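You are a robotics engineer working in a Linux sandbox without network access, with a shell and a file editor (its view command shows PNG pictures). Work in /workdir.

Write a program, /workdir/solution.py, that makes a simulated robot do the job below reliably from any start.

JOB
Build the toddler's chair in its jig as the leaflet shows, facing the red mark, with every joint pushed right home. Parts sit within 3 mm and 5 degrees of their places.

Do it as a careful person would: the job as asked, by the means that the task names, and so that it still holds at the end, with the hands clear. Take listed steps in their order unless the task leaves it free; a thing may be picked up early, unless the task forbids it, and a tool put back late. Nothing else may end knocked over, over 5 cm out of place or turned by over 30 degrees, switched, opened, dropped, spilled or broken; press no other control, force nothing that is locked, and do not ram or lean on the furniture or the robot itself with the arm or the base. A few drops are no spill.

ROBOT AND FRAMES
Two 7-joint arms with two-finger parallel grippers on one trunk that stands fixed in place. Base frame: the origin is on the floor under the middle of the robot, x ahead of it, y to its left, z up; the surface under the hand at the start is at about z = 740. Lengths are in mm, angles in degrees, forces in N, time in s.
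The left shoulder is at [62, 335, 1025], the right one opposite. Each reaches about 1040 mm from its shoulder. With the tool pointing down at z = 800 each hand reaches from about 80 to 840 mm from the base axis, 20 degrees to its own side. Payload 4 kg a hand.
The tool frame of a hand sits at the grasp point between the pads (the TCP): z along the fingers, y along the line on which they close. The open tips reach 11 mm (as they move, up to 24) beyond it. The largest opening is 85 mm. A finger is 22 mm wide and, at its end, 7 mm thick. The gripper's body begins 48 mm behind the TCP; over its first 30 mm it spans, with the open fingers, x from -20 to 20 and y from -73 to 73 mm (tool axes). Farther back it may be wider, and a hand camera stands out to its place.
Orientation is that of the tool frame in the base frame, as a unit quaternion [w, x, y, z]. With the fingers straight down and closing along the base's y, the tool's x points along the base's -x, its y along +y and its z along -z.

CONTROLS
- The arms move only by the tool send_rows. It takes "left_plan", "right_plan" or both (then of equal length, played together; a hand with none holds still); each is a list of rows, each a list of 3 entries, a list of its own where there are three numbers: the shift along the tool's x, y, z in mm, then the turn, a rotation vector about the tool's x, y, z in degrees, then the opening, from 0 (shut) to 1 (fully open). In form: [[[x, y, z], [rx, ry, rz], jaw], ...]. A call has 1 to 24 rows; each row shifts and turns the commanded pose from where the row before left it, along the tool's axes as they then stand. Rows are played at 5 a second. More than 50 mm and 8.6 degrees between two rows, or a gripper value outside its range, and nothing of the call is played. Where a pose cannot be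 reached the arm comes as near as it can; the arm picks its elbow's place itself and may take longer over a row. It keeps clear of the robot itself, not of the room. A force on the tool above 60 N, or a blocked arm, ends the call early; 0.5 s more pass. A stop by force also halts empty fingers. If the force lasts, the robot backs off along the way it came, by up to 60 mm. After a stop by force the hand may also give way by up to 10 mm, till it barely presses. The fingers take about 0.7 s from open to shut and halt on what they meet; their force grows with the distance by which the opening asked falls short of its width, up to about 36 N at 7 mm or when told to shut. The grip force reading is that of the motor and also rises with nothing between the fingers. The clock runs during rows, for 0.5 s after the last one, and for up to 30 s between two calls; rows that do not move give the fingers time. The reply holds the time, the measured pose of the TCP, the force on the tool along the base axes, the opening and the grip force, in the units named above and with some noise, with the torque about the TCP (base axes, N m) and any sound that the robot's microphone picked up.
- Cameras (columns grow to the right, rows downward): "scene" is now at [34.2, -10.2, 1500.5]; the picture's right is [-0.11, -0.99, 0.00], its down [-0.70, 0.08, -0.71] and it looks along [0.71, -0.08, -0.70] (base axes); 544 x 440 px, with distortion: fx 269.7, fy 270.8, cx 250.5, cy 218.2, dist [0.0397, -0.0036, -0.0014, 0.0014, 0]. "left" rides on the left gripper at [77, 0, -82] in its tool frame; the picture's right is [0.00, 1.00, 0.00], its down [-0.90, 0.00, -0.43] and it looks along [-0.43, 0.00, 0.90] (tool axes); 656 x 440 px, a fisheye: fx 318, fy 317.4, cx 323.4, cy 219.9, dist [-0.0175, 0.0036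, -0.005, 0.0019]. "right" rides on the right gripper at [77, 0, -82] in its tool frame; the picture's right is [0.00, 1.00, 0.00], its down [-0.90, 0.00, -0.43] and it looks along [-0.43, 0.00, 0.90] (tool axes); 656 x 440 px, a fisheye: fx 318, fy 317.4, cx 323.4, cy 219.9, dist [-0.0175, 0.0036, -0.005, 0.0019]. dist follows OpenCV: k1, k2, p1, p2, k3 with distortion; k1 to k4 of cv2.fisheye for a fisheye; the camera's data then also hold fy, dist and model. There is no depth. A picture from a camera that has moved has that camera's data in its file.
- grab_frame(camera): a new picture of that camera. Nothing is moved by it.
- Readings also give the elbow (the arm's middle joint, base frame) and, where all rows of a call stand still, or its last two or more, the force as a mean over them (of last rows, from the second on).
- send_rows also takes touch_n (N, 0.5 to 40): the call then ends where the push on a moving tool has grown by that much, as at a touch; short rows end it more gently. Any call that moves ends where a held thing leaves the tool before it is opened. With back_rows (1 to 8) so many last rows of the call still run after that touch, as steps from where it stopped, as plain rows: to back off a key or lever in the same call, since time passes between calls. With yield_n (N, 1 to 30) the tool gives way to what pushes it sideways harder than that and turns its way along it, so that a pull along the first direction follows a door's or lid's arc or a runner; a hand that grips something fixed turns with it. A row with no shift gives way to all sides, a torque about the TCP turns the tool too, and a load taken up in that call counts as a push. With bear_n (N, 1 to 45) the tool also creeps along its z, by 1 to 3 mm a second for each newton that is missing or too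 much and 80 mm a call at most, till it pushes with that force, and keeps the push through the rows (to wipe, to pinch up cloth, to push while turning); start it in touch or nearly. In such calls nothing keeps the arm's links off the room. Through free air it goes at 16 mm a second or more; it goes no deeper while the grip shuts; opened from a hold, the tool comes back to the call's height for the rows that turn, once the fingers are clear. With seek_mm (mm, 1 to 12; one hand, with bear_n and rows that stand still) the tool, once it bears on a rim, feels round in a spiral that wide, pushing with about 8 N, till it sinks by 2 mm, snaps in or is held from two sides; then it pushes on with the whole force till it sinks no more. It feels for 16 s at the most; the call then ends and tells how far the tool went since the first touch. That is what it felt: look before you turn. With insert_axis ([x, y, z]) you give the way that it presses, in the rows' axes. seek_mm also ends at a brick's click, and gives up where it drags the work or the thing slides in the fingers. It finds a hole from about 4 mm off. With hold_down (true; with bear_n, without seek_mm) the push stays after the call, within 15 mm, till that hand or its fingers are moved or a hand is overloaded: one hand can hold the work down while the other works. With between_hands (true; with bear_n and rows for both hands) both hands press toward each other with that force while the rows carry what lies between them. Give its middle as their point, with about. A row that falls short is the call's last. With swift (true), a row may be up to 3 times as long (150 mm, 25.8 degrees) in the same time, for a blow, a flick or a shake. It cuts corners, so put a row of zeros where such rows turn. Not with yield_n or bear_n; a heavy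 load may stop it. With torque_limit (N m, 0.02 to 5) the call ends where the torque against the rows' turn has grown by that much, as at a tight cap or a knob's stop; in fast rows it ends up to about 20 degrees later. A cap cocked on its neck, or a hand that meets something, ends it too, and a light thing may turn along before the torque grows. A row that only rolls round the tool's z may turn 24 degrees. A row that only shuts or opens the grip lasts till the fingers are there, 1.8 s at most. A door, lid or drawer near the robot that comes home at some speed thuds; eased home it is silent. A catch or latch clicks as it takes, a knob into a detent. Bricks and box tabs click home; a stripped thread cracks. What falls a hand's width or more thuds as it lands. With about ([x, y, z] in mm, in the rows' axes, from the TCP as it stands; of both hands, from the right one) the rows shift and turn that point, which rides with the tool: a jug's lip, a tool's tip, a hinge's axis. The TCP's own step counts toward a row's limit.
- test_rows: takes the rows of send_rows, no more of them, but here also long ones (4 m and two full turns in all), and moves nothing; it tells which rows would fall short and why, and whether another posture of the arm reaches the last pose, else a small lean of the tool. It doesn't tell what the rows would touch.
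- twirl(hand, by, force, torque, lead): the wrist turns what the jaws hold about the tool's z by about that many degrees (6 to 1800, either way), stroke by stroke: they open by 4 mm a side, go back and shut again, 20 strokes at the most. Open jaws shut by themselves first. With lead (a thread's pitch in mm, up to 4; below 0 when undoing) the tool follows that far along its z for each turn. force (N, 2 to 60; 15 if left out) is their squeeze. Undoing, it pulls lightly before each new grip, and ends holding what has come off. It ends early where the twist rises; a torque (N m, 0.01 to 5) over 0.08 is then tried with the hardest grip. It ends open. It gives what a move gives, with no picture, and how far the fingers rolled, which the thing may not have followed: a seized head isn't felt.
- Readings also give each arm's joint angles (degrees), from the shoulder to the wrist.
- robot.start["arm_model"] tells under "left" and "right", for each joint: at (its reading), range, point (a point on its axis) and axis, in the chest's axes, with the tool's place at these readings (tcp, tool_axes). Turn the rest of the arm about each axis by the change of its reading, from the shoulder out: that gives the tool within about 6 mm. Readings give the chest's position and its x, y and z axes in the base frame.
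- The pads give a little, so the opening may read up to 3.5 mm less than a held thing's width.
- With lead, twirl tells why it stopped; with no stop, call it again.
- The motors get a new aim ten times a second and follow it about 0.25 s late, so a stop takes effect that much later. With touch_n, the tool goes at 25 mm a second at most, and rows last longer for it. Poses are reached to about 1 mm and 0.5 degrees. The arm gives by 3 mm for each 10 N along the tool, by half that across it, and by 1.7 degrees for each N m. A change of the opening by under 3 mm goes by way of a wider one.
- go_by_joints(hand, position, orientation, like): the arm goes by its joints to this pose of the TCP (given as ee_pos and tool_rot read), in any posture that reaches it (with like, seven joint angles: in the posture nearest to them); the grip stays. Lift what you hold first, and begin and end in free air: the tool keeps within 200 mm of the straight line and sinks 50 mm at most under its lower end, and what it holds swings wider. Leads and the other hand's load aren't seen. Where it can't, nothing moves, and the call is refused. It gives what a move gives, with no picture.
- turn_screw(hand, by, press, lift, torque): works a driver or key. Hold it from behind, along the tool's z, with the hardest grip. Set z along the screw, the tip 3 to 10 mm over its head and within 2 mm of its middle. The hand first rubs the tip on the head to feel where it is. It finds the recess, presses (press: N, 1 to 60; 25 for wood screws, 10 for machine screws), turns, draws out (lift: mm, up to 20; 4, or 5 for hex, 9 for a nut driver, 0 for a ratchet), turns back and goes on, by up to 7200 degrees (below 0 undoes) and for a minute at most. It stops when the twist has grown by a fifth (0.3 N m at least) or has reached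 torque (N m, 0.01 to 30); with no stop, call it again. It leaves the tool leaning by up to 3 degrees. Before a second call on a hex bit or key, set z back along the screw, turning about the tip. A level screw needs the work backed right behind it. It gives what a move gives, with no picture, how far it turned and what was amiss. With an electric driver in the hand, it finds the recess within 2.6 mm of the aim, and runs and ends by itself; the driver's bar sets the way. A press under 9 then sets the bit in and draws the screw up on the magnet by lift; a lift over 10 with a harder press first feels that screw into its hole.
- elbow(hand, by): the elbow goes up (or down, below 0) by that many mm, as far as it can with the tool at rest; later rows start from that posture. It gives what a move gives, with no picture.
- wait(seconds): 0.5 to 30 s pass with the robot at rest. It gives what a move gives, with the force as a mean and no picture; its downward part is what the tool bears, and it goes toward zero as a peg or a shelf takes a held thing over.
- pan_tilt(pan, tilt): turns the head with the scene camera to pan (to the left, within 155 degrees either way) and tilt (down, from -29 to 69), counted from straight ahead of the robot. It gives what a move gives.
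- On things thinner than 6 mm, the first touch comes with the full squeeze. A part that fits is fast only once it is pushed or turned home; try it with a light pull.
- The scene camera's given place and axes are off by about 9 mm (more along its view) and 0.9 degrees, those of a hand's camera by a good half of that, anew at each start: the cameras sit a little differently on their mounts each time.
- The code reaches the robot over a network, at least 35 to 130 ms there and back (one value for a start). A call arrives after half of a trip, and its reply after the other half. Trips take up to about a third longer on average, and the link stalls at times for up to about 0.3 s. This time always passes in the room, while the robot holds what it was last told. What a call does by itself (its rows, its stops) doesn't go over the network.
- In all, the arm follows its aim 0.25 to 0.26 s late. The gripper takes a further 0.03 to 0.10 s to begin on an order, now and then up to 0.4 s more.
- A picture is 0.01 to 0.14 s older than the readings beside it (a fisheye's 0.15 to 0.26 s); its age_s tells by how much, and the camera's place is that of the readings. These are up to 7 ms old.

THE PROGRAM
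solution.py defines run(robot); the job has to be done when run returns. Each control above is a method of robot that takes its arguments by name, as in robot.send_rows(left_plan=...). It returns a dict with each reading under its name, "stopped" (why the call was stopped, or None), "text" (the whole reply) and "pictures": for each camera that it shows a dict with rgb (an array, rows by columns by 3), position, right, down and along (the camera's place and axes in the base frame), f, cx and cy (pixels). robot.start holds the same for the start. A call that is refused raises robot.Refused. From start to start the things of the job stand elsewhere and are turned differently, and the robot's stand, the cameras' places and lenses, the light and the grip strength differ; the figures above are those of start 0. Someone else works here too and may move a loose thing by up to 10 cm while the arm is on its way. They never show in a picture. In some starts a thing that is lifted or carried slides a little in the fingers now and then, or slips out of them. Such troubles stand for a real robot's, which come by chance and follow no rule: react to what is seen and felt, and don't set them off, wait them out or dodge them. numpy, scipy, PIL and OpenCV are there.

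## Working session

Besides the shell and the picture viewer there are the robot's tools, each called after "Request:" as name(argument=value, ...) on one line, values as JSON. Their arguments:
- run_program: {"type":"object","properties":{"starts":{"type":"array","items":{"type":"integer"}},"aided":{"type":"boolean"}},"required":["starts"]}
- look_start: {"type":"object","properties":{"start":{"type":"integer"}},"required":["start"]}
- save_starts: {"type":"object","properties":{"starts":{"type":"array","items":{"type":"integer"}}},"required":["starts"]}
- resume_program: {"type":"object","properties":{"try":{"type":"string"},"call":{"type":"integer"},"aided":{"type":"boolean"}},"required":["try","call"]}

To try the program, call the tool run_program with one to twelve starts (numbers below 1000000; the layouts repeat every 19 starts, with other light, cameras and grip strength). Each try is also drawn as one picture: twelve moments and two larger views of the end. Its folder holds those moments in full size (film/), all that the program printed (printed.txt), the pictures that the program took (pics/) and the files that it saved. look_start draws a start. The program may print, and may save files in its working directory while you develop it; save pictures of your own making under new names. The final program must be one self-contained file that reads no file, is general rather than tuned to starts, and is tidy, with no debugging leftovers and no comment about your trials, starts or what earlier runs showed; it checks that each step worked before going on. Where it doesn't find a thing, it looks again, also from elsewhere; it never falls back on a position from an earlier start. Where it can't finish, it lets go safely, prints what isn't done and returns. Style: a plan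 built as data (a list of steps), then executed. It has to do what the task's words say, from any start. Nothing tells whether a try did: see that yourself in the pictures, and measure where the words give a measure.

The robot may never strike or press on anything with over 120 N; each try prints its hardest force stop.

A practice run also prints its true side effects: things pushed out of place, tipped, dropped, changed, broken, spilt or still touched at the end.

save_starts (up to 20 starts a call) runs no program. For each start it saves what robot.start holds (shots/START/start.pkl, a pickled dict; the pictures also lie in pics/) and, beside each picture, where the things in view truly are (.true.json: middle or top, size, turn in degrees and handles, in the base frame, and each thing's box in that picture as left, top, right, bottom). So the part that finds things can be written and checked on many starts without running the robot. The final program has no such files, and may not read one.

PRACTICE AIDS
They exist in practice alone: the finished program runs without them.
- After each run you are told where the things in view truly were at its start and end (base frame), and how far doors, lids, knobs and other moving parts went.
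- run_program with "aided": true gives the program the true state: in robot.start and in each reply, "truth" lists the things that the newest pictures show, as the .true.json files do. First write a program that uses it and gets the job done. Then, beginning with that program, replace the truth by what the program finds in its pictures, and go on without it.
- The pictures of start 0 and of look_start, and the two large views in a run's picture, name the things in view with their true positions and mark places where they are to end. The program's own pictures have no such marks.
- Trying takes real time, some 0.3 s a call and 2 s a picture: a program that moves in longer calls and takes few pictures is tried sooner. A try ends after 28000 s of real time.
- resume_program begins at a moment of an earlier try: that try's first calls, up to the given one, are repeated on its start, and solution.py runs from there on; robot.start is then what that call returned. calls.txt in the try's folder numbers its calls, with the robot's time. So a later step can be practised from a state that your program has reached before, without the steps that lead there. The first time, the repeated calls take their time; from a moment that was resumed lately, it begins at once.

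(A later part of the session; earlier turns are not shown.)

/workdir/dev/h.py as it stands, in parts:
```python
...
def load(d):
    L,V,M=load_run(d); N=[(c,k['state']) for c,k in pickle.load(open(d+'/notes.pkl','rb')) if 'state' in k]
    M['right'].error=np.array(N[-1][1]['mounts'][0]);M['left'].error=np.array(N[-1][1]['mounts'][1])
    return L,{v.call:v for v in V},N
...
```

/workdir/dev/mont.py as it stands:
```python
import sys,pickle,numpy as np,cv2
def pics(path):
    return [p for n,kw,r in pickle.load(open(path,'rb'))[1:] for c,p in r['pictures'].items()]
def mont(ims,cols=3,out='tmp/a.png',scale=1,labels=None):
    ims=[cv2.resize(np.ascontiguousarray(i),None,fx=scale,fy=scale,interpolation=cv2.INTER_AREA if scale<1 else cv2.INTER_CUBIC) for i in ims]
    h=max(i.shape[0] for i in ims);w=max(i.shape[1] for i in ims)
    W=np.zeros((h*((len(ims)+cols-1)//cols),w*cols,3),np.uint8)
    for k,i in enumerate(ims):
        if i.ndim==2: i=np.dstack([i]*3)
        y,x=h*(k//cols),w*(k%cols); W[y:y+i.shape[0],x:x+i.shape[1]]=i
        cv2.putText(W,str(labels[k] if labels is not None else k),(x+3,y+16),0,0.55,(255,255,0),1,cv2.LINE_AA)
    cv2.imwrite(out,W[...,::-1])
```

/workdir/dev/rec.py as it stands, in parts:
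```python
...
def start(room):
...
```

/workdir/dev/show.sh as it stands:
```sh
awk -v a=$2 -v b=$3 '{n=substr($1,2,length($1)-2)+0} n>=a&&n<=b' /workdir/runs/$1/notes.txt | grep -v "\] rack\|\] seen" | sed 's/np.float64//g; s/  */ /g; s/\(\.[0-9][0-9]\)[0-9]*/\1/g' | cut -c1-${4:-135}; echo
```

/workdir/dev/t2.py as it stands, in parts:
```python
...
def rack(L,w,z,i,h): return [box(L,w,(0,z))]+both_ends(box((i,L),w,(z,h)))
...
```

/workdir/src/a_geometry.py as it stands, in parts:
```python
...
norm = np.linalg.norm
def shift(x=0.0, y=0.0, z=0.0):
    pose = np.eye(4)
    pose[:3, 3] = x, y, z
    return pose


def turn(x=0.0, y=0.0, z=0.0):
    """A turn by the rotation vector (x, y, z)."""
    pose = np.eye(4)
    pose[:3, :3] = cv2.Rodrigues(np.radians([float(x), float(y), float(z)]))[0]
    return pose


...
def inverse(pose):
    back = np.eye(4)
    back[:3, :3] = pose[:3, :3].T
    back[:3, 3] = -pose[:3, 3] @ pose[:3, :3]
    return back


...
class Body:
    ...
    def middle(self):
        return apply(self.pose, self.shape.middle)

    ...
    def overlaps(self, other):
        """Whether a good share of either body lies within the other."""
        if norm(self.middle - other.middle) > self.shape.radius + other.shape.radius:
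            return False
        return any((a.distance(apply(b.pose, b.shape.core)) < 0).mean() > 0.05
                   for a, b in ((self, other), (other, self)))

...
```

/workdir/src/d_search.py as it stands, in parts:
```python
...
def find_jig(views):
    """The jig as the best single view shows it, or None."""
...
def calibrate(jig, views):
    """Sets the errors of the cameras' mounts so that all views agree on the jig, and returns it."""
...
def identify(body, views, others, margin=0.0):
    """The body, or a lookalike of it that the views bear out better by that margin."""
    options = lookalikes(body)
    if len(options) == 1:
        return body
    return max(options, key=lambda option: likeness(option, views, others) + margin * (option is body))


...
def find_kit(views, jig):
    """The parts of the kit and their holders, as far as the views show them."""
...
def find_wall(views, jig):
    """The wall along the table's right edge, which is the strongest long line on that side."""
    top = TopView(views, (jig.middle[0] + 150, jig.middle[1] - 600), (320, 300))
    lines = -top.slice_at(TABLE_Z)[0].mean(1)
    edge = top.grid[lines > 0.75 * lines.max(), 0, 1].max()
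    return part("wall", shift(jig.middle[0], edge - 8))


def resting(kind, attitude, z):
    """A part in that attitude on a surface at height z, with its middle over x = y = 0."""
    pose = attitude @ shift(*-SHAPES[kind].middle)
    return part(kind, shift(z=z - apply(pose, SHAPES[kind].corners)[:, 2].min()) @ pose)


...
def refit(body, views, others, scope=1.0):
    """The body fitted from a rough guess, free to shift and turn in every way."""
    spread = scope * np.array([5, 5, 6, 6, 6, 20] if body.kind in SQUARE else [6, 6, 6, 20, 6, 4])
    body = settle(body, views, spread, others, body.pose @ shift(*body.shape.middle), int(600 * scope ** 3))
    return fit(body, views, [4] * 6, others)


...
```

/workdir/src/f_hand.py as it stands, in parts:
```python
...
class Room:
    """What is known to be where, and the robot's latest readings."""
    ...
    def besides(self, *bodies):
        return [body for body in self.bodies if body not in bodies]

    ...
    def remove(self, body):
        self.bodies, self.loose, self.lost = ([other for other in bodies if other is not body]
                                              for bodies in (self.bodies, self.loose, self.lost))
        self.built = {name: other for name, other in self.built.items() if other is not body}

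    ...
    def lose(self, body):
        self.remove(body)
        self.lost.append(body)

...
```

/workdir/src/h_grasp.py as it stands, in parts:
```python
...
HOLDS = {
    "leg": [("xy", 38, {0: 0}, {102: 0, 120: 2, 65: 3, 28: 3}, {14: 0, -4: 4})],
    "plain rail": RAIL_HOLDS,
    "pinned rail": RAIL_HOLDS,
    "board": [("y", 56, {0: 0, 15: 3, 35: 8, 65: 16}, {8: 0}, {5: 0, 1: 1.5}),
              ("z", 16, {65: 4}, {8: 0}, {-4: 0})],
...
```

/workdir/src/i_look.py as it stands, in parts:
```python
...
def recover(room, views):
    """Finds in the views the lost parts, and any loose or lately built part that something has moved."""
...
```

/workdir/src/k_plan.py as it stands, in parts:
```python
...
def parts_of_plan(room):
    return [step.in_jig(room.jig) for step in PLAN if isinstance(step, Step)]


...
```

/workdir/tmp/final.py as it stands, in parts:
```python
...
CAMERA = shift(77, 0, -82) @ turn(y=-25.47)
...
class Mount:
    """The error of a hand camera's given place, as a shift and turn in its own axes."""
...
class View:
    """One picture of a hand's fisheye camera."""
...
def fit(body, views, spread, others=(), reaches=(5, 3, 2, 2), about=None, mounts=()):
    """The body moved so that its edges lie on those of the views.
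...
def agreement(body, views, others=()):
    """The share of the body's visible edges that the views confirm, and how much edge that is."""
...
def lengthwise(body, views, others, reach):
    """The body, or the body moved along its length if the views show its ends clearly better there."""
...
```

Request:
run_program(starts=[58,59,60,61,62,63])

```text
start 58: the program ran to its end; ended at 1323 s after 629 calls; force stops 0; side effects: none; picture: runs/035_start58/film.png
truly, at the start (base frame, mm): slotted leg middle [411.0, -134.0, 805.0], turned -178.0 degrees; slotted leg middle [431.0, -271.0, 805.0], turned -76.0 degrees; slotted leg middle [543.0, -526.0, 805.0], turned 62.0 degrees; slotted leg middle [632.0, -267.0, 805.0], turned 6.0 degrees; plain rail middle [524.0, -274.0, 757.0], turned -91.0 degrees; plain rail middle [575.0, -246.0, 757.0], turned -95.0 degrees; pinned rail middle [432.0, -481.0, 765.0], turned 123.0 degrees; pinned rail middle [774.0, -27.0, 765.0], turned 75.0 degrees; seat board middle [470.0, 318.0, 748.0], turned -90.0 degrees; seat board middle [552.0, 284.0, 748.0], turned -92.0 degrees; seat board middle [643.0, 326.0, 748.0], turned -91.0 degrees; seat board middle [727.0, 354.0, 748.0], turned 86.0 degrees; square peg middle [564.0, -445.0, 793.0], turned -87.0 degrees; square peg middle [618.0, -442.0, 793.0], turned -87.0 degrees; grooved post middle [693.0, -439.0, 844.0], turned -87.0 degrees; grooved post middle [758.0, -436.0, 844.0], turned 93.0 degrees
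truly, at the end (base frame, mm): slotted leg middle [675.0, 100.0, 823.0], turned -180.0 degrees; slotted leg middle [485.0, 100.0, 823.0], turned -90.0 degrees; slotted leg middle [485.0, -90.0, 823.0], turned 0.0 degrees; slotted leg middle [675.0, -90.0, 823.0], turned 90.0 degrees; plain rail middle [485.0, 5.0, 871.0], turned -90.0 degrees; pinned rail middle [580.0, 100.0, 879.0], turned 180.0 degrees; pinned rail middle [580.0, -90.0, 879.0], turned 0.0 degrees; seat board middle [549.0, 5.0, 896.0], turned -90.0 degrees; seat board middle [675.0, 5.0, 896.0], turned -90.0 degrees; seat board middle [611.0, 5.0, 896.0], turned -90.0 degrees; seat board middle [485.0, 5.0, 896.0], turned 90.0 degrees; square peg middle [485.0, 100.0, 881.0], turned -2.0 degrees; square peg middle [485.0, -90.0, 881.0], turned 0.0 degrees; grooved post middle [675.0, 100.0, 956.0], turned -90.0 degrees; grooved post middle [675.0, -90.0, 956.0], turned 90.0 degrees; ladder slat middle [675.0, 5.0, 941.0], turned -90.0 degrees
middle slat: the parts do not lie as they were last seen
putting the rack back: the parts do not lie as they were last seen
The chair is built.

start 59: the program ran to its end; ended at 1416 s after 691 calls; force stops 0; side effects: none; picture: runs/035_start59/film.png
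truly, at the start (base frame, mm): slotted leg middle [359.0, -153.0, 805.0], turned -138.0 degrees; slotted leg middle [431.0, -200.0, 805.0], turned 171.0 degrees; slotted leg middle [472.0, -286.0, 805.0], turned -11.0 degrees; slotted leg middle [386.0, -332.0, 805.0], turned -98.0 degrees; plain rail middle [793.0, -119.0, 757.0], turned 172.0 degrees; plain rail middle [534.0, -275.0, 757.0], turned -94.0 degrees; pinned rail middle [584.0, -255.0, 765.0], turned -93.0 degrees; pinned rail middle [651.0, -283.0, 765.0], turned -83.0 degrees; seat board middle [390.0, 318.0, 748.0], turned -94.0 degrees; seat board middle [500.0, 286.0, 748.0], turned -91.0 degrees; seat board middle [596.0, 328.0, 748.0], turned -90.0 degrees; seat board middle [682.0, 314.0, 748.0], turned -91.0 degrees; square peg middle [485.0, -419.0, 793.0], turned -90.0 degrees; square peg middle [540.0, -419.0, 793.0], turned -90.0 degrees; grooved post middle [615.0, -419.0, 844.0], turned -90.0 degrees; grooved post middle [680.0, -418.0, 844.0], turned 90.0 degrees
truly, at the end (base frame, mm): slotted leg middle [625.0, 100.0, 823.0], turned 180.0 degrees; slotted leg middle [625.0, -90.0, 823.0], turned 90.0 degrees; slotted leg middle [435.0, -90.0, 823.0], turned 0.0 degrees; slotted leg middle [435.0, 100.0, 823.0], turned -90.0 degrees; plain rail middle [436.0, 5.0, 871.0], turned -90.0 degrees; pinned rail middle [530.0, -90.0, 879.0], turned 0.0 degrees; pinned rail middle [530.0, 100.0, 879.0], turned 0.0 degrees; seat board middle [626.0, 5.0, 896.0], turned -90.0 degrees; seat board middle [499.0, 5.0, 896.0], turned -90.0 degrees; seat board middle [562.0, 5.0, 896.0], turned -90.0 degrees; seat board middle [436.0, 5.0, 896.0], turned -90.0 degrees; square peg middle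 [436.0, 100.0, 881.0], turned 0.0 degrees; square peg middle [436.0, -89.0, 881.0], turned -90.0 degrees; grooved post middle [625.0, 100.0, 956.0], turned -90.0 degrees; grooved post middle [626.0, -90.0, 956.0], turned 90.0 degrees; ladder slat middle [625.0, 5.0, 980.0], turned -90.0 degrees
right peg: the peg slipped out of the fingers
right peg: the parts do not lie as they were last seen
highest slat: the parts do not lie as they were last seen
putting the rack back: the parts do not lie as they were last seen
The chair is built.

start 60: the program ran to its end; ended at 2350 s after 1023 calls; force stops 0; side effects: none; picture: runs/035_start60/film.png
truly, at the start (base frame, mm): slotted leg middle [454.0, -16.0, 805.0], turned -77.0 degrees; slotted leg middle [493.0, -186.0, 805.0], turned -53.0 degrees; slotted leg middle [739.0, -332.0, 805.0], turned 33.0 degrees; slotted leg middle [474.0, -286.0, 805.0], turned 132.0 degrees; plain rail middle [585.0, -267.0, 757.0], turned -109.0 degrees; plain rail middle [487.0, -414.0, 757.0], turned -83.0 degrees; pinned rail middle [669.0, -269.0, 765.0], turned 101.0 degrees; pinned rail middle [692.0, -531.0, 765.0], turned -1.0 degrees; seat board middle [479.0, 312.0, 748.0], turned -89.0 degrees; seat board middle [575.0, 316.0, 748.0], turned -94.0 degrees; seat board middle [679.0, 365.0, 748.0], turned 101.0 degrees; seat board middle [785.0, 374.0, 748.0], turned 91.0 degrees; square peg middle [595.0, -430.0, 793.0], turned -90.0 degrees; square peg middle [650.0, -430.0, 793.0], turned -90.0 degrees; grooved post middle [725.0, -430.0, 844.0], turned -90.0 degrees; grooved post middle [790.0, -430.0, 844.0], turned 90.0 degrees
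truly, at the end (base frame, mm): slotted leg middle [535.0, 100.0, 823.0], turned -90.0 degrees; slotted leg middle [535.0, -90.0, 823.0], turned 0.0 degrees; plain rail middle [535.0, 5.0, 871.0], turned -90.0 degrees; pinned rail middle [630.0, 100.0, 879.0], turned 180.0 degrees; pinned rail middle [630.0, -90.0, 879.0], turned 0.0 degrees; seat board middle [725.0, 5.0, 896.0], turned -90.0 degrees; seat board middle [599.0, 5.0, 896.0], turned -90.0 degrees; seat board middle [662.0, 5.0, 896.0], turned 90.0 degrees; seat board middle [536.0, 5.0, 896.0], turned 90.0 degrees; square peg middle [535.0, 101.0, 881.0], turned 0.0 degrees; square peg middle [535.0, -90.0, 881.0], turned 0.0 degrees; grooved post middle [725.0, 100.0, 956.0], turned -90.0 degrees; grooved post middle [725.0, -90.0, 956.0], turned 90.0 degrees; ladder slat middle [832.0, -312.0, 768.0], turned -82.0 degrees; ladder slat middle [897.0, -445.0, 763.0], turned -82.0 degrees; ladder slat middle [921.0, -302.0, 767.0], turned -82.0 degrees
back board: the board slipped out of the fingers
left peg: the parts do not lie as they were last seen
lowest slat: the parts do not lie as they were last seen
Not done: lowest slat, middle slat, highest slat, top rail, putting the rack back, looking the chair over.

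start 61: the program ran to its end; ended at 896 s after 340 calls; force stops 0; side effects: none; picture: runs/035_start61/film.png
truly, at the start (base frame, mm): slotted leg middle [472.0, -213.0, 805.0], turned -150.0 degrees; slotted leg middle [442.0, -323.0, 805.0], turned -137.0 degrees; slotted leg middle [658.0, -539.0, 805.0], turned -168.0 degrees; slotted leg middle [454.0, -491.0, 805.0], turned 134.0 degrees; plain rail middle [376.0, -263.0, 757.0], turned 80.0 degrees; plain rail middle [563.0, -292.0, 757.0], turned 98.0 degrees; pinned rail middle [735.0, 12.0, 765.0], turned 111.0 degrees; pinned rail middle [654.0, -278.0, 765.0], turned -95.0 degrees; seat board middle [384.0, 297.0, 748.0], turned -91.0 degrees; seat board middle [467.0, 308.0, 748.0], turned -90.0 degrees; seat board middle [580.0, 351.0, 748.0], turned 85.0 degrees; seat board middle [676.0, 336.0, 748.0], turned -92.0 degrees; square peg middle [539.0, -451.0, 793.0], turned -87.0 degrees; square peg middle [594.0, -448.0, 793.0], turned -87.0 degrees; grooved post middle [669.0, -444.0, 844.0], turned -87.0 degrees; grooved post middle [734.0, -441.0, 844.0], turned 93.0 degrees
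truly, at the end (base frame, mm): slotted leg middle [625.0, -90.0, 823.0], turned 90.0 degrees; slotted leg middle [375.0, -169.0, 759.0], turned 165.0 degrees; slotted leg middle [658.0, -539.0, 805.0], turned -168.0 degrees; slotted leg middle [625.0, 100.0, 823.0], turned 180.0 degrees; plain rail middle [373.0, -281.0, 757.0], turned 81.0 degrees; plain rail middle [563.0, -292.0, 757.0], turned 98.0 degrees; pinned rail middle [735.0, 12.0, 765.0], turned 111.0 degrees; pinned rail middle [654.0, -278.0, 765.0], turned -95.0 degrees; seat board middle [384.0, 297.0, 748.0], turned -91.0 degrees; seat board middle [467.0, 308.0, 748.0], turned -90.0 degrees; seat board middle [580.0, 351.0, 748.0], turned 85.0 degrees; seat board middle [676.0, 336.0, 748.0], turned -92.0 degrees; square peg middle [539.0, -451.0, 793.0], turned -87.0 degrees; square peg middle [594.0, -448.0, 793.0], turned -87.0 degrees; grooved post middle [669.0, -444.0, 844.0], turned -87.0 degrees; grooved post middle [734.0, -441.0, 844.0], turned 93.0 degrees
front left leg: the leg slipped out of the fingers
front left leg: a leg is nowhere to be seen
front left leg: a leg is nowhere to be seen
front left leg: a leg is nowhere to be seen
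front left leg: a leg is nowhere to be seen
front left leg: a leg is nowhere to be seen
Not done: front left leg, front right leg, back rail, front rail, left rail, right rail, rear middle board, front middle board, back board, front board, left peg, right peg, left post, right post, lowest slat, middle slat, highest slat, top rail, putting the rack back, looking the chair over.

start 62: the program ran to its end; ended at 1249 s after 608 calls; force stops 0; side effects: none; picture: runs/035_start62/film.png
truly, at the start (base frame, mm): slotted leg middle [407.0, -149.0, 805.0], turned 77.0 degrees; slotted leg middle [620.0, -438.0, 805.0], turned -13.0 degrees; slotted leg middle [434.0, -424.0, 805.0], turned -176.0 degrees; slotted leg middle [412.0, -250.0, 805.0], turned -107.0 degrees; plain rail middle [468.0, -195.0, 757.0], turned -89.0 degrees; plain rail middle [542.0, -167.0, 757.0], turned -81.0 degrees; pinned rail middle [622.0, -139.0, 765.0], turned 83.0 degrees; pinned rail middle [745.0, 197.0, 765.0], turned 68.0 degrees; seat board middle [382.0, 388.0, 748.0], turned -92.0 degrees; seat board middle [460.0, 391.0, 748.0], turned -90.0 degrees; seat board middle [566.0, 428.0, 748.0], turned -83.0 degrees; seat board middle [680.0, 437.0, 748.0], turned -91.0 degrees; square peg middle [507.0, -334.0, 793.0], turned -93.0 degrees; square peg middle [562.0, -337.0, 793.0], turned -93.0 degrees; grooved post middle [637.0, -340.0, 844.0], turned -93.0 degrees; grooved post middle [702.0, -343.0, 844.0], turned 87.0 degrees
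truly, at the end (base frame, mm): slotted leg middle [625.0, 200.0, 823.0], turned 180.0 degrees; slotted leg middle [435.0, 10.0, 823.0], turned 0.0 degrees; slotted leg middle [625.0, 10.0, 823.0], turned 90.0 degrees; slotted leg middle [435.0, 200.0, 823.0], turned -90.0 degrees; plain rail middle [436.0, 105.0, 871.0], turned -90.0 degrees; pinned rail middle [530.0, 10.0, 879.0], turned -180.0 degrees; pinned rail middle [530.0, 200.0, 879.0], turned 0.0 degrees; seat board middle [436.0, 105.0, 896.0], turned -90.0 degrees; seat board middle [625.0, 105.0, 896.0], turned -90.0 degrees; seat board middle [562.0, 105.0, 896.0], turned -90.0 degrees; seat board middle [499.0, 105.0, 896.0], turned -90.0 degrees; square peg middle [436.0, 200.0, 881.0], turned -90.0 degrees; square peg middle [435.0, 10.0, 881.0], turned 0.0 degrees; grooved post middle [625.0, 200.0, 956.0], turned -90.0 degrees; grooved post middle [625.0, 10.0, 956.0], turned 90.0 degrees; ladder slat middle [625.0, 105.0, 941.0], turned -90.0 degrees
The chair is built.

start 63: the program ran to its end; ended at 1220 s after 624 calls; force stops 0; side effects: none; picture: runs/035_start63/film.png
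truly, at the start (base frame, mm): slotted leg middle [410.0, -168.0, 805.0], turned -150.0 degrees; slotted leg middle [679.0, -263.0, 805.0], turned 159.0 degrees; slotted leg middle [749.0, -539.0, 805.0], turned -23.0 degrees; slotted leg middle [437.0, -285.0, 805.0], turned -114.0 degrees; plain rail middle [507.0, -290.0, 757.0], turned -88.0 degrees; plain rail middle [615.0, -303.0, 757.0], turned -97.0 degrees; pinned rail middle [774.0, 7.0, 765.0], turned 88.0 degrees; pinned rail middle [971.0, -330.0, 765.0], turned 44.0 degrees; seat board middle [459.0, 308.0, 748.0], turned -95.0 degrees; seat board middle [554.0, 255.0, 748.0], turned -89.0 degrees; seat board middle [638.0, 256.0, 748.0], turned -89.0 degrees; seat board middle [726.0, 236.0, 748.0], turned -90.0 degrees; square peg middle [480.0, -505.0, 793.0], turned -77.0 degrees; square peg middle [534.0, -492.0, 793.0], turned -77.0 degrees; grooved post middle [606.0, -475.0, 844.0], turned -77.0 degrees; grooved post middle [670.0, -460.0, 844.0], turned 103.0 degrees
truly, at the end (base frame, mm): slotted leg middle [675.0, -140.0, 823.0], turned 90.0 degrees; slotted leg middle [675.0, 50.0, 823.0], turned -180.0 degrees; slotted leg middle [485.0, -140.0, 823.0], turned 0.0 degrees; slotted leg middle [485.0, 50.0, 823.0], turned -90.0 degrees; plain rail middle [485.0, -45.0, 871.0], turned -90.0 degrees; pinned rail middle [580.0, 50.0, 879.0], turned 0.0 degrees; pinned rail middle [580.0, -140.0, 879.0], turned 0.0 degrees; seat board middle [612.0, -45.0, 896.0], turned -90.0 degrees; seat board middle [485.0, -45.0, 896.0], turned -90.0 degrees; seat board middle [675.0, -44.0, 896.0], turned -90.0 degrees; seat board middle [548.0, -45.0, 896.0], turned -90.0 degrees; square peg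 middle [485.0, 51.0, 881.0], turned 1.0 degrees; square peg middle [485.0, -139.0, 881.0], turned 0.0 degrees; grooved post middle [675.0, 50.0, 956.0], turned -90.0 degrees; grooved post middle [675.0, -140.0, 956.0], turned 90.0 degrees; ladder slat middle [675.0, -45.0, 941.0], turned -90.0 degrees
rear middle board: the fingers did not get hold of the board
The chair is built.
```

```bash
cd /workdir; ls runs/035_start61/pics | head -4; ls runs/035_start61/pics/*.png | wc -l; grep -n grab runs/035_start61/calls.txt | sed -n 18,40p | tr '\n' ' '; cat runs/035_start61/pics/$(ls runs/035_start61/pics | grep json | sed -n 30p); python - <<'E'
exec(open('dev/mont.py').read())
import glob
F=sorted(glob.glob('runs/035_start61/pics/*.png'))[24:33]
mont([cv2.imread(f)[...,::-1] for f in F],3,labels=[f.split('/')[-1] for f in F],scale=0.9)
E
```

```text
000_left.json
000_left.png
000_right.json
000_right.png
97
74:74 174.7 s grab_frame 77:77 179.8 s grab_frame 86:86 204.2 s grab_frame 98:98 219.1 s grab_frame 101:101 233.4 s grab_frame 113:113 261.8 s grab_frame 116:116 265.5 s grab_frame 119:119 269.3 s grab_frame 122:122 283.6 s grab_frame 125:125 287.0 s grab_frame 128:128 292.5 s grab_frame 132:132 308.1 s grab_frame 135:135 313.2 s grab_frame 138:138 316.7 s grab_frame 141:141 319.8 s grab_frame 144:144 325.0 s grab_frame 147:147 328.0 s grab_frame 150:150 333.8 s grab_frame 154:154 349.9 s grab_frame 157:157 391.1 s grab_frame 160:160 395.1 s grab_frame 163:163 398.7 s grab_frame 166:166 413.8 s grab_frame {"position": [673.8, 335.7, 1133.6], "right": [0.0004, -1.0, 0.0002], "down": [-0.9854, -0.0004, -0.1702], "along": [0.1702, -0.0002, -0.9854], "f": 318.0, "cx": 323.4, "cy": 219.9, "fy": 317.4, "dist": [-0.0175, 0.0036, -0.005, 0.0019], "model": "fisheye", "age_s":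 0.206}
```

View /workdir/tmp/a.png

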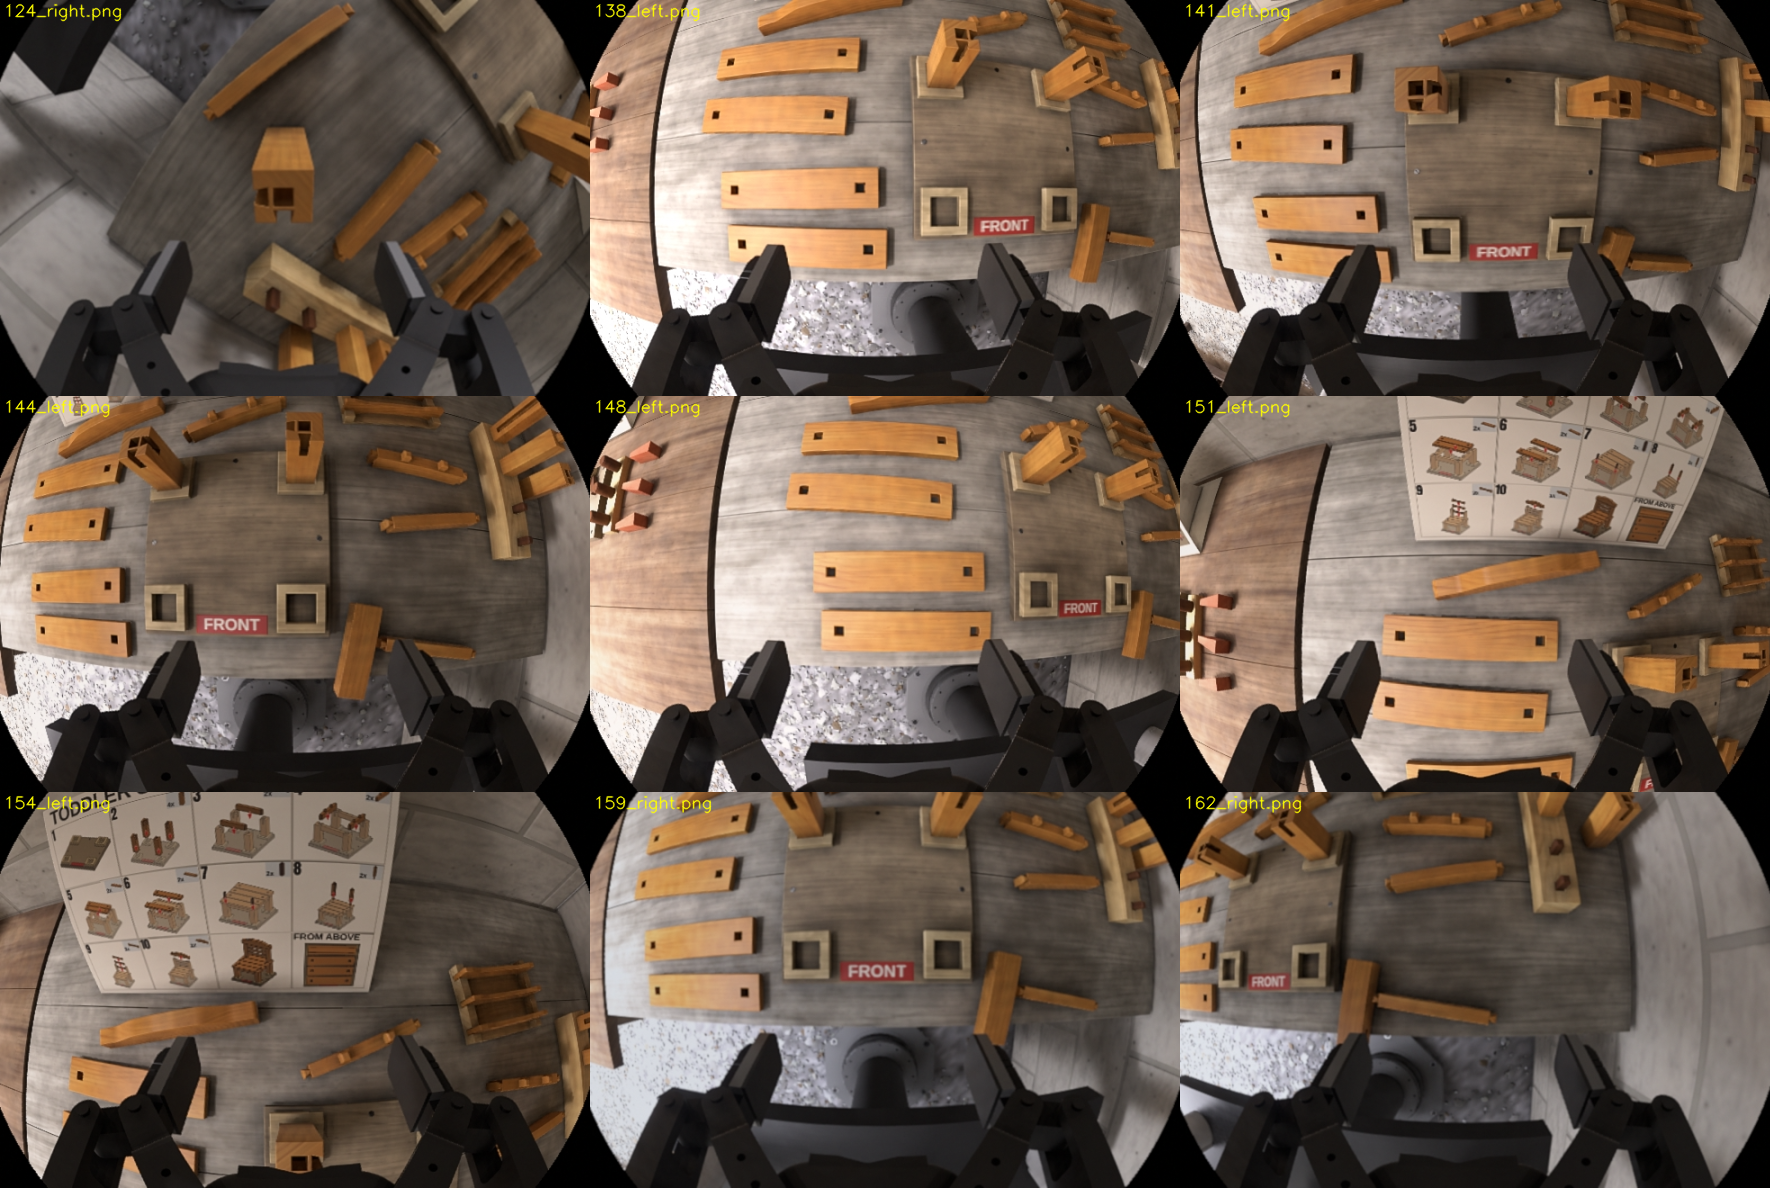

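```bash
cd /workdir; export OMP_NUM_THREADS=1; cat >> dev/h.py <<'E'
def load_pics(d):
    M={'left':Mount(),'right':Mount()}; V={}
    for f in sorted(glob.glob(d+'/pics/*t.png'),key=lambda f:int(os.path.basename(f).split('_')[0])):
        n,h=os.path.basename(f)[:-4].split('_'); p=json.load(open(f[:-3]+'json')); p['rgb']=cv2.imread(f)[...,::-1].copy()
        c=shift(*p['position']); c[:3,:3]=Rotation.from_matrix(np.transpose([p['right'],p['down'],p['along']])).as_matrix()
        V[int(n)+(h=='left' and n=='000')]=View(p,M[h],c@inverse(CAMERA),85)
    return V
def resurvey(V):
    views=list(V.values())[:17]; jig=find_jig(views[:2]); jig=calibrate(jig,views[:11]); kit=find_kit(views[:11],jig); jig=calibrate(jig,views)
    class R: pass
    r=R(); r.start=pickle.load(open('/workdir/shots/0/start.pkl','rb')); room=Room(r)
    room.bodies=[jig,find_wall(views,jig),*kit]; room.jig=jig; room.loose=[b for b in kit if b.kind in HOLDS]; room.rack=kit[-1]; room.rack_home=room.rack.pose
    return room,parts_of_plan(room)
def build_to(room,steps,name,near=()):
    near=list(near)
    for s in steps:
        if s.name==name: return s
        c=[b for b in room.loose if b.kind==s.kind]; p=near.pop(0) if near else (0,0); b=min(c,key=lambda b:norm(b.middle[:2]-p))
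        room.loose.remove(b); b.pose=s.place; room.built[s.name]=b
E
cat > dev/t47.py <<'E'
exec(open('dev/h.py').read())
def truth_off(b): return ''
V=load_pics('runs/035_start61'); room,steps=resurvey(V); st=build_to(room,steps,'front left leg',[(472,-213),(454,-491)])
b=min([b for b in room.loose if b.kind=='leg'],key=lambda b:norm(b.middle[:2]-(442,-323))); b.pose=st.place; room.lose(b)
views=[V[c] for c in V if 138<=c<=148]
T=resting('leg',turn(z=-15)@turn(y=90),740); T.pose=shift(375,-169)@T.pose
s=fit(identify(refit(T,views,room.bodies),views,room.bodies),views,[2]*6,room.bodies,(2,2)); print(s.middle,agreement(s,views,room.bodies),[o.kind for o in room.bodies if s.overlaps(o)])
for o in room.loose:
    if o.kind=='plain rail': print(o.middle,agreement(o,views,room.besides(o)),lengthwise(o,views,room.besides(o),100).middle)
recover(room,views); print(room.lost)
E
python dev/t47.py | sed 's/np.float64//g' | cut -c1-200
```

```text
[ 374.65 -168.74  758.43] ((0.716567858711648), (467.1470001711352)) ['plain rail']
LENGTHWISE plain rail -92.25 0.19960570994301197 -10.920440993138449
[ 377.55 -263.14  757.  ] ((0.20702708658501767), (393.3793131458827)) [ 360.83 -353.81  757.09]
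[ 564.09 -292.19  757.  ] ((0.6288888832510708), (385.84261629897094)) [ 564.09 -292.19  757.  ]
FOUND leg [ 374.78 -168.57  759.  ] [ -59.61 -268.33  -63.12] lean 90 [0.7, 469.42] 
NOT THERE plain rail [ 377.55 -263.14  757.  ] [0.27, 258.53]
[]
```

```bash
cd /workdir; ls runs/035_start60/pics/*.png | sed 's/.*\///; s/.png//' | sort -n | tr '\n' ' '; python - <<'E'
exec(open('dev/mont.py').read())
import glob
F=sorted(glob.glob('runs/035_start60/pics/*.png'),key=lambda f:int(f.split('/')[-1].split('_')[0]))
F=F[-92:-76:2]+F[-4:]
mont([cv2.imread(f)[...,::-1] for f in F],4,labels=[f.split('/')[-1] for f in F],scale=0.7)
E
```

```text
000_left 000_right 000_scene 006_left 009_left 013_left 018_right 022_right 025_right 029_right 033_right 036_right 040_right 044_right 048_right 053_left 056_left 060_left 064_left 077_left 090_left 095_right 104_right 117_right 121_right 131_right 144_right 148_right 157_right 169_right 174_right 184_right 197_right 200_right 210_right 223_right 226_right 236_right 249_right 253_right 263_right 275_right 280_left 289_left 302_left 305_left 315_left 324_left 334_left 345_left 348_left 351_left 354_left 357_left 367_left 375_left 384_left 394_left 402_left 412_right 415_right 424_right 441_right 450_right 465_right 468_right 480_right 492_right 496_right 499_right 510_right 522_right 526_right 530_right 545_right 548_right 552_right 555_right 559_right 578_right 581_right 584_right 587_right 591_right 606_right 609_right 612_right 615_right 619_right 622_right 625_right 628_right 631_right 634_right 649_right 655_right 658_right 661_right 664_right 680_right 683_right 686_right 689_right 692_right 708_right 711_right 714_right 717_right 720_right 736_right 739_right 742_right 745_right 748_right 763_right 766_right 769_right 772_right 775_right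 791_right 794_right 798_right 801_right 804_right 818_right 821_right 825_right 828_right 832_right 847_right 850_right 854_right 857_right 860_right 876_right 879_right 883_right 886_right 889_right 904_right 907_right 911_right 914_right 918_right 931_right 934_right 938_right 941_right 944_right 959_right 963_right 967_right 970_right 973_right 988_right 991_right 995_right 998_right 1001_right 1017_right 1020_right 1024_right 1027_right 1030_right 1045_right 1048_right 1052_right 1055_right 1059_right 1073_right 1076_right 1080_right 1083_right 
```

View /workdir/tmp/a.png

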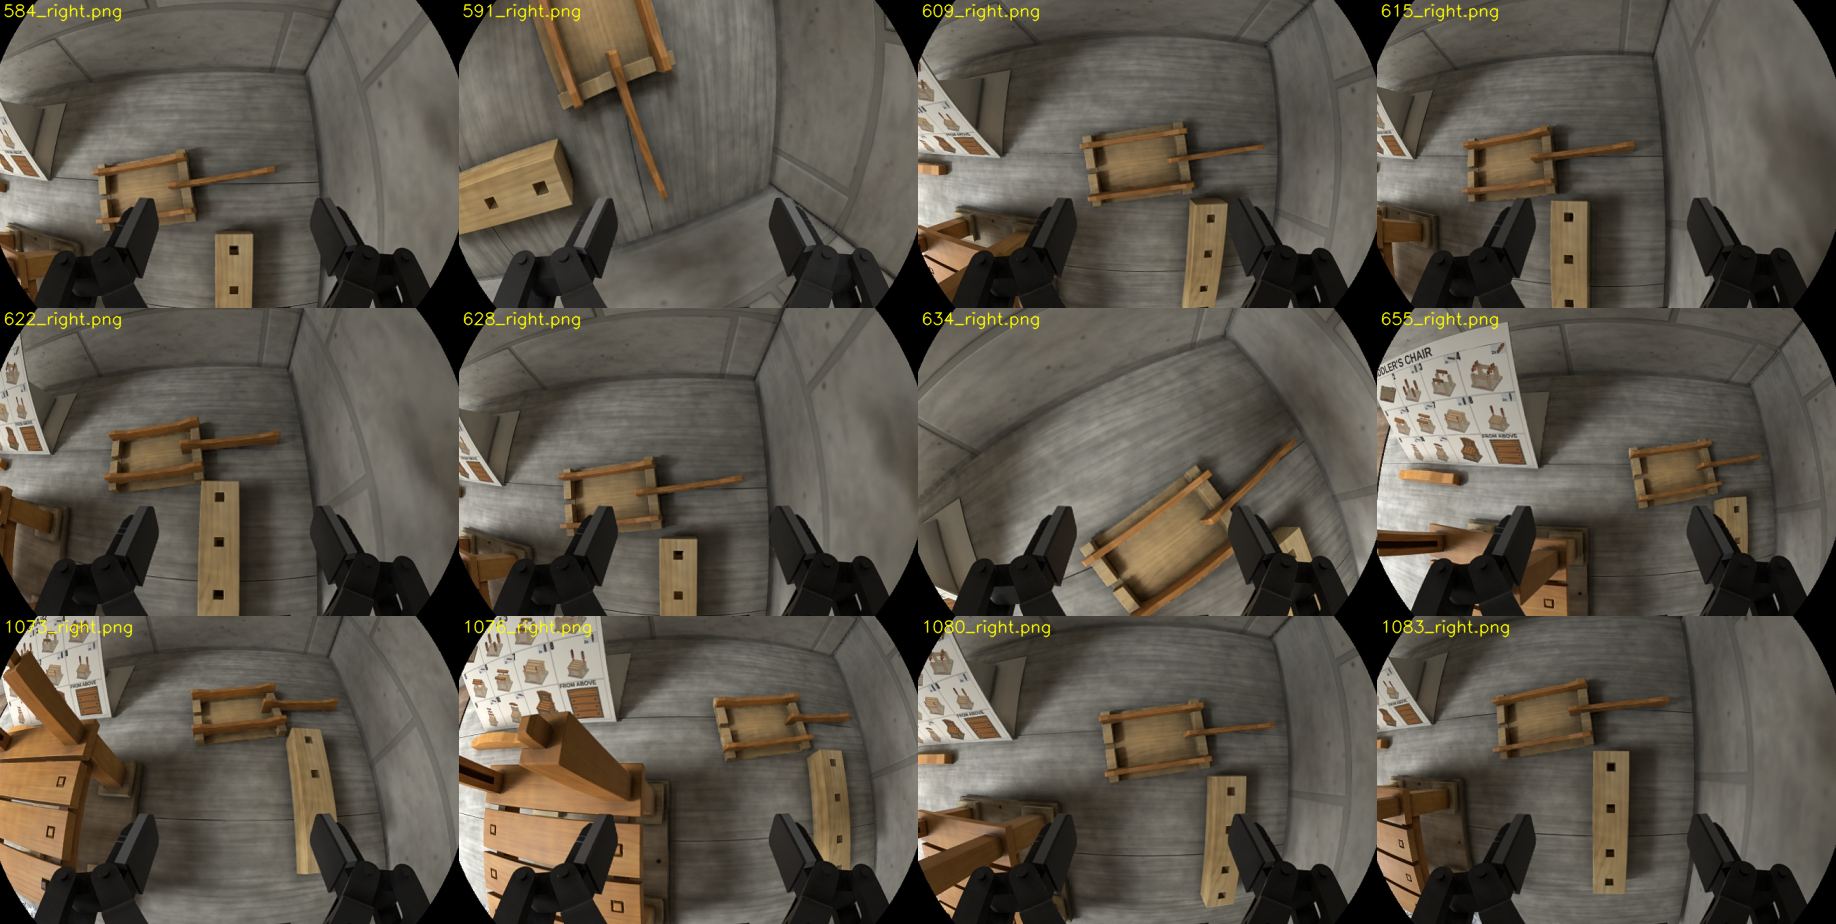

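```bash
cd /workdir; ls; ls src dev runs | head -150; wc -l src/*
```

```text
dev
notes.txt
pics
runs
shots
solution.py
src
start0
tmp
dev:
ba0.py
base0.py
cal_all.py
cam0.py
ed.py
ends.py
final.py
h.py
ins.py
m0.py
main_pull.py
main_survey.py
mk.py
mkstates.py
mont.py
plot_layouts.py
rec.py
relief.py
show.sh
t1.py
t10.py
t11.py
t12.py
t13.py
t14.py
t15.py
t16.py
t17.py
t18.py
t19.py
t2.py
t20.py
t21.py
t22.py
t23.py
t24.py
t25.py
t26.py
t27.py
t28.py
t29.py
t3.py
t30.py
t31.py
t32.py
t33.py
t34.py
t35.py
t36.py
t4.py
t40.py
t41.py
t42.py
t43.py
t44.py
t45.py
t46.py
t47.py
t5.py
t6.py
t7.py
t8.py
t9.py

runs:
002_start0
003_start0
004_start0
005_start0
006_start0
007_start0
007_start13
008_start1
008_start2
008_start3
008_start4
008_start5
008_start6
008_start7
008_start8
008_start9
009_start10
009_start11
009_start12
009_start14
009_start15
009_start16
009_start17
009_start18
010_start16
010_start18
011_start18
012_start18
013_start16
013_start3
014_start16
015_start16
016_start16
017_start0
017_start14
017_start18
017_start3
018_start14
019_start14
020_start0
020_start14
020_start18
020_start3
021_start3
022_start1
022_start10
022_start14
022_start2
022_start4
022_start5
022_start6
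022_start7
022_start8
022_start9
023_start10
023_start11
023_start12
023_start13
023_start15
023_start7
024_start0
025_start3
026_start5
026_start8
027_start19
027_start20
027_start22
027_start26
027_start28
027_start29
028_start21
028_start23
028_start30
028_start31
028_start35
028_start36
029_start40
029_start41
029_start42
029_start43
029_start44
029_start45
030_start0
031_start46
   221 src/a_geometry.py
   117 src/b_parts.py
   314 src/c_vision.py
   316 src/d_search.py
    89 src/e_reach.py
   327 src/f_hand.py
   498 src/h_grasp.py
   185 src/i_look.py
   437 src/j_build.py
    89 src/k_plan.py
  2593 total
```

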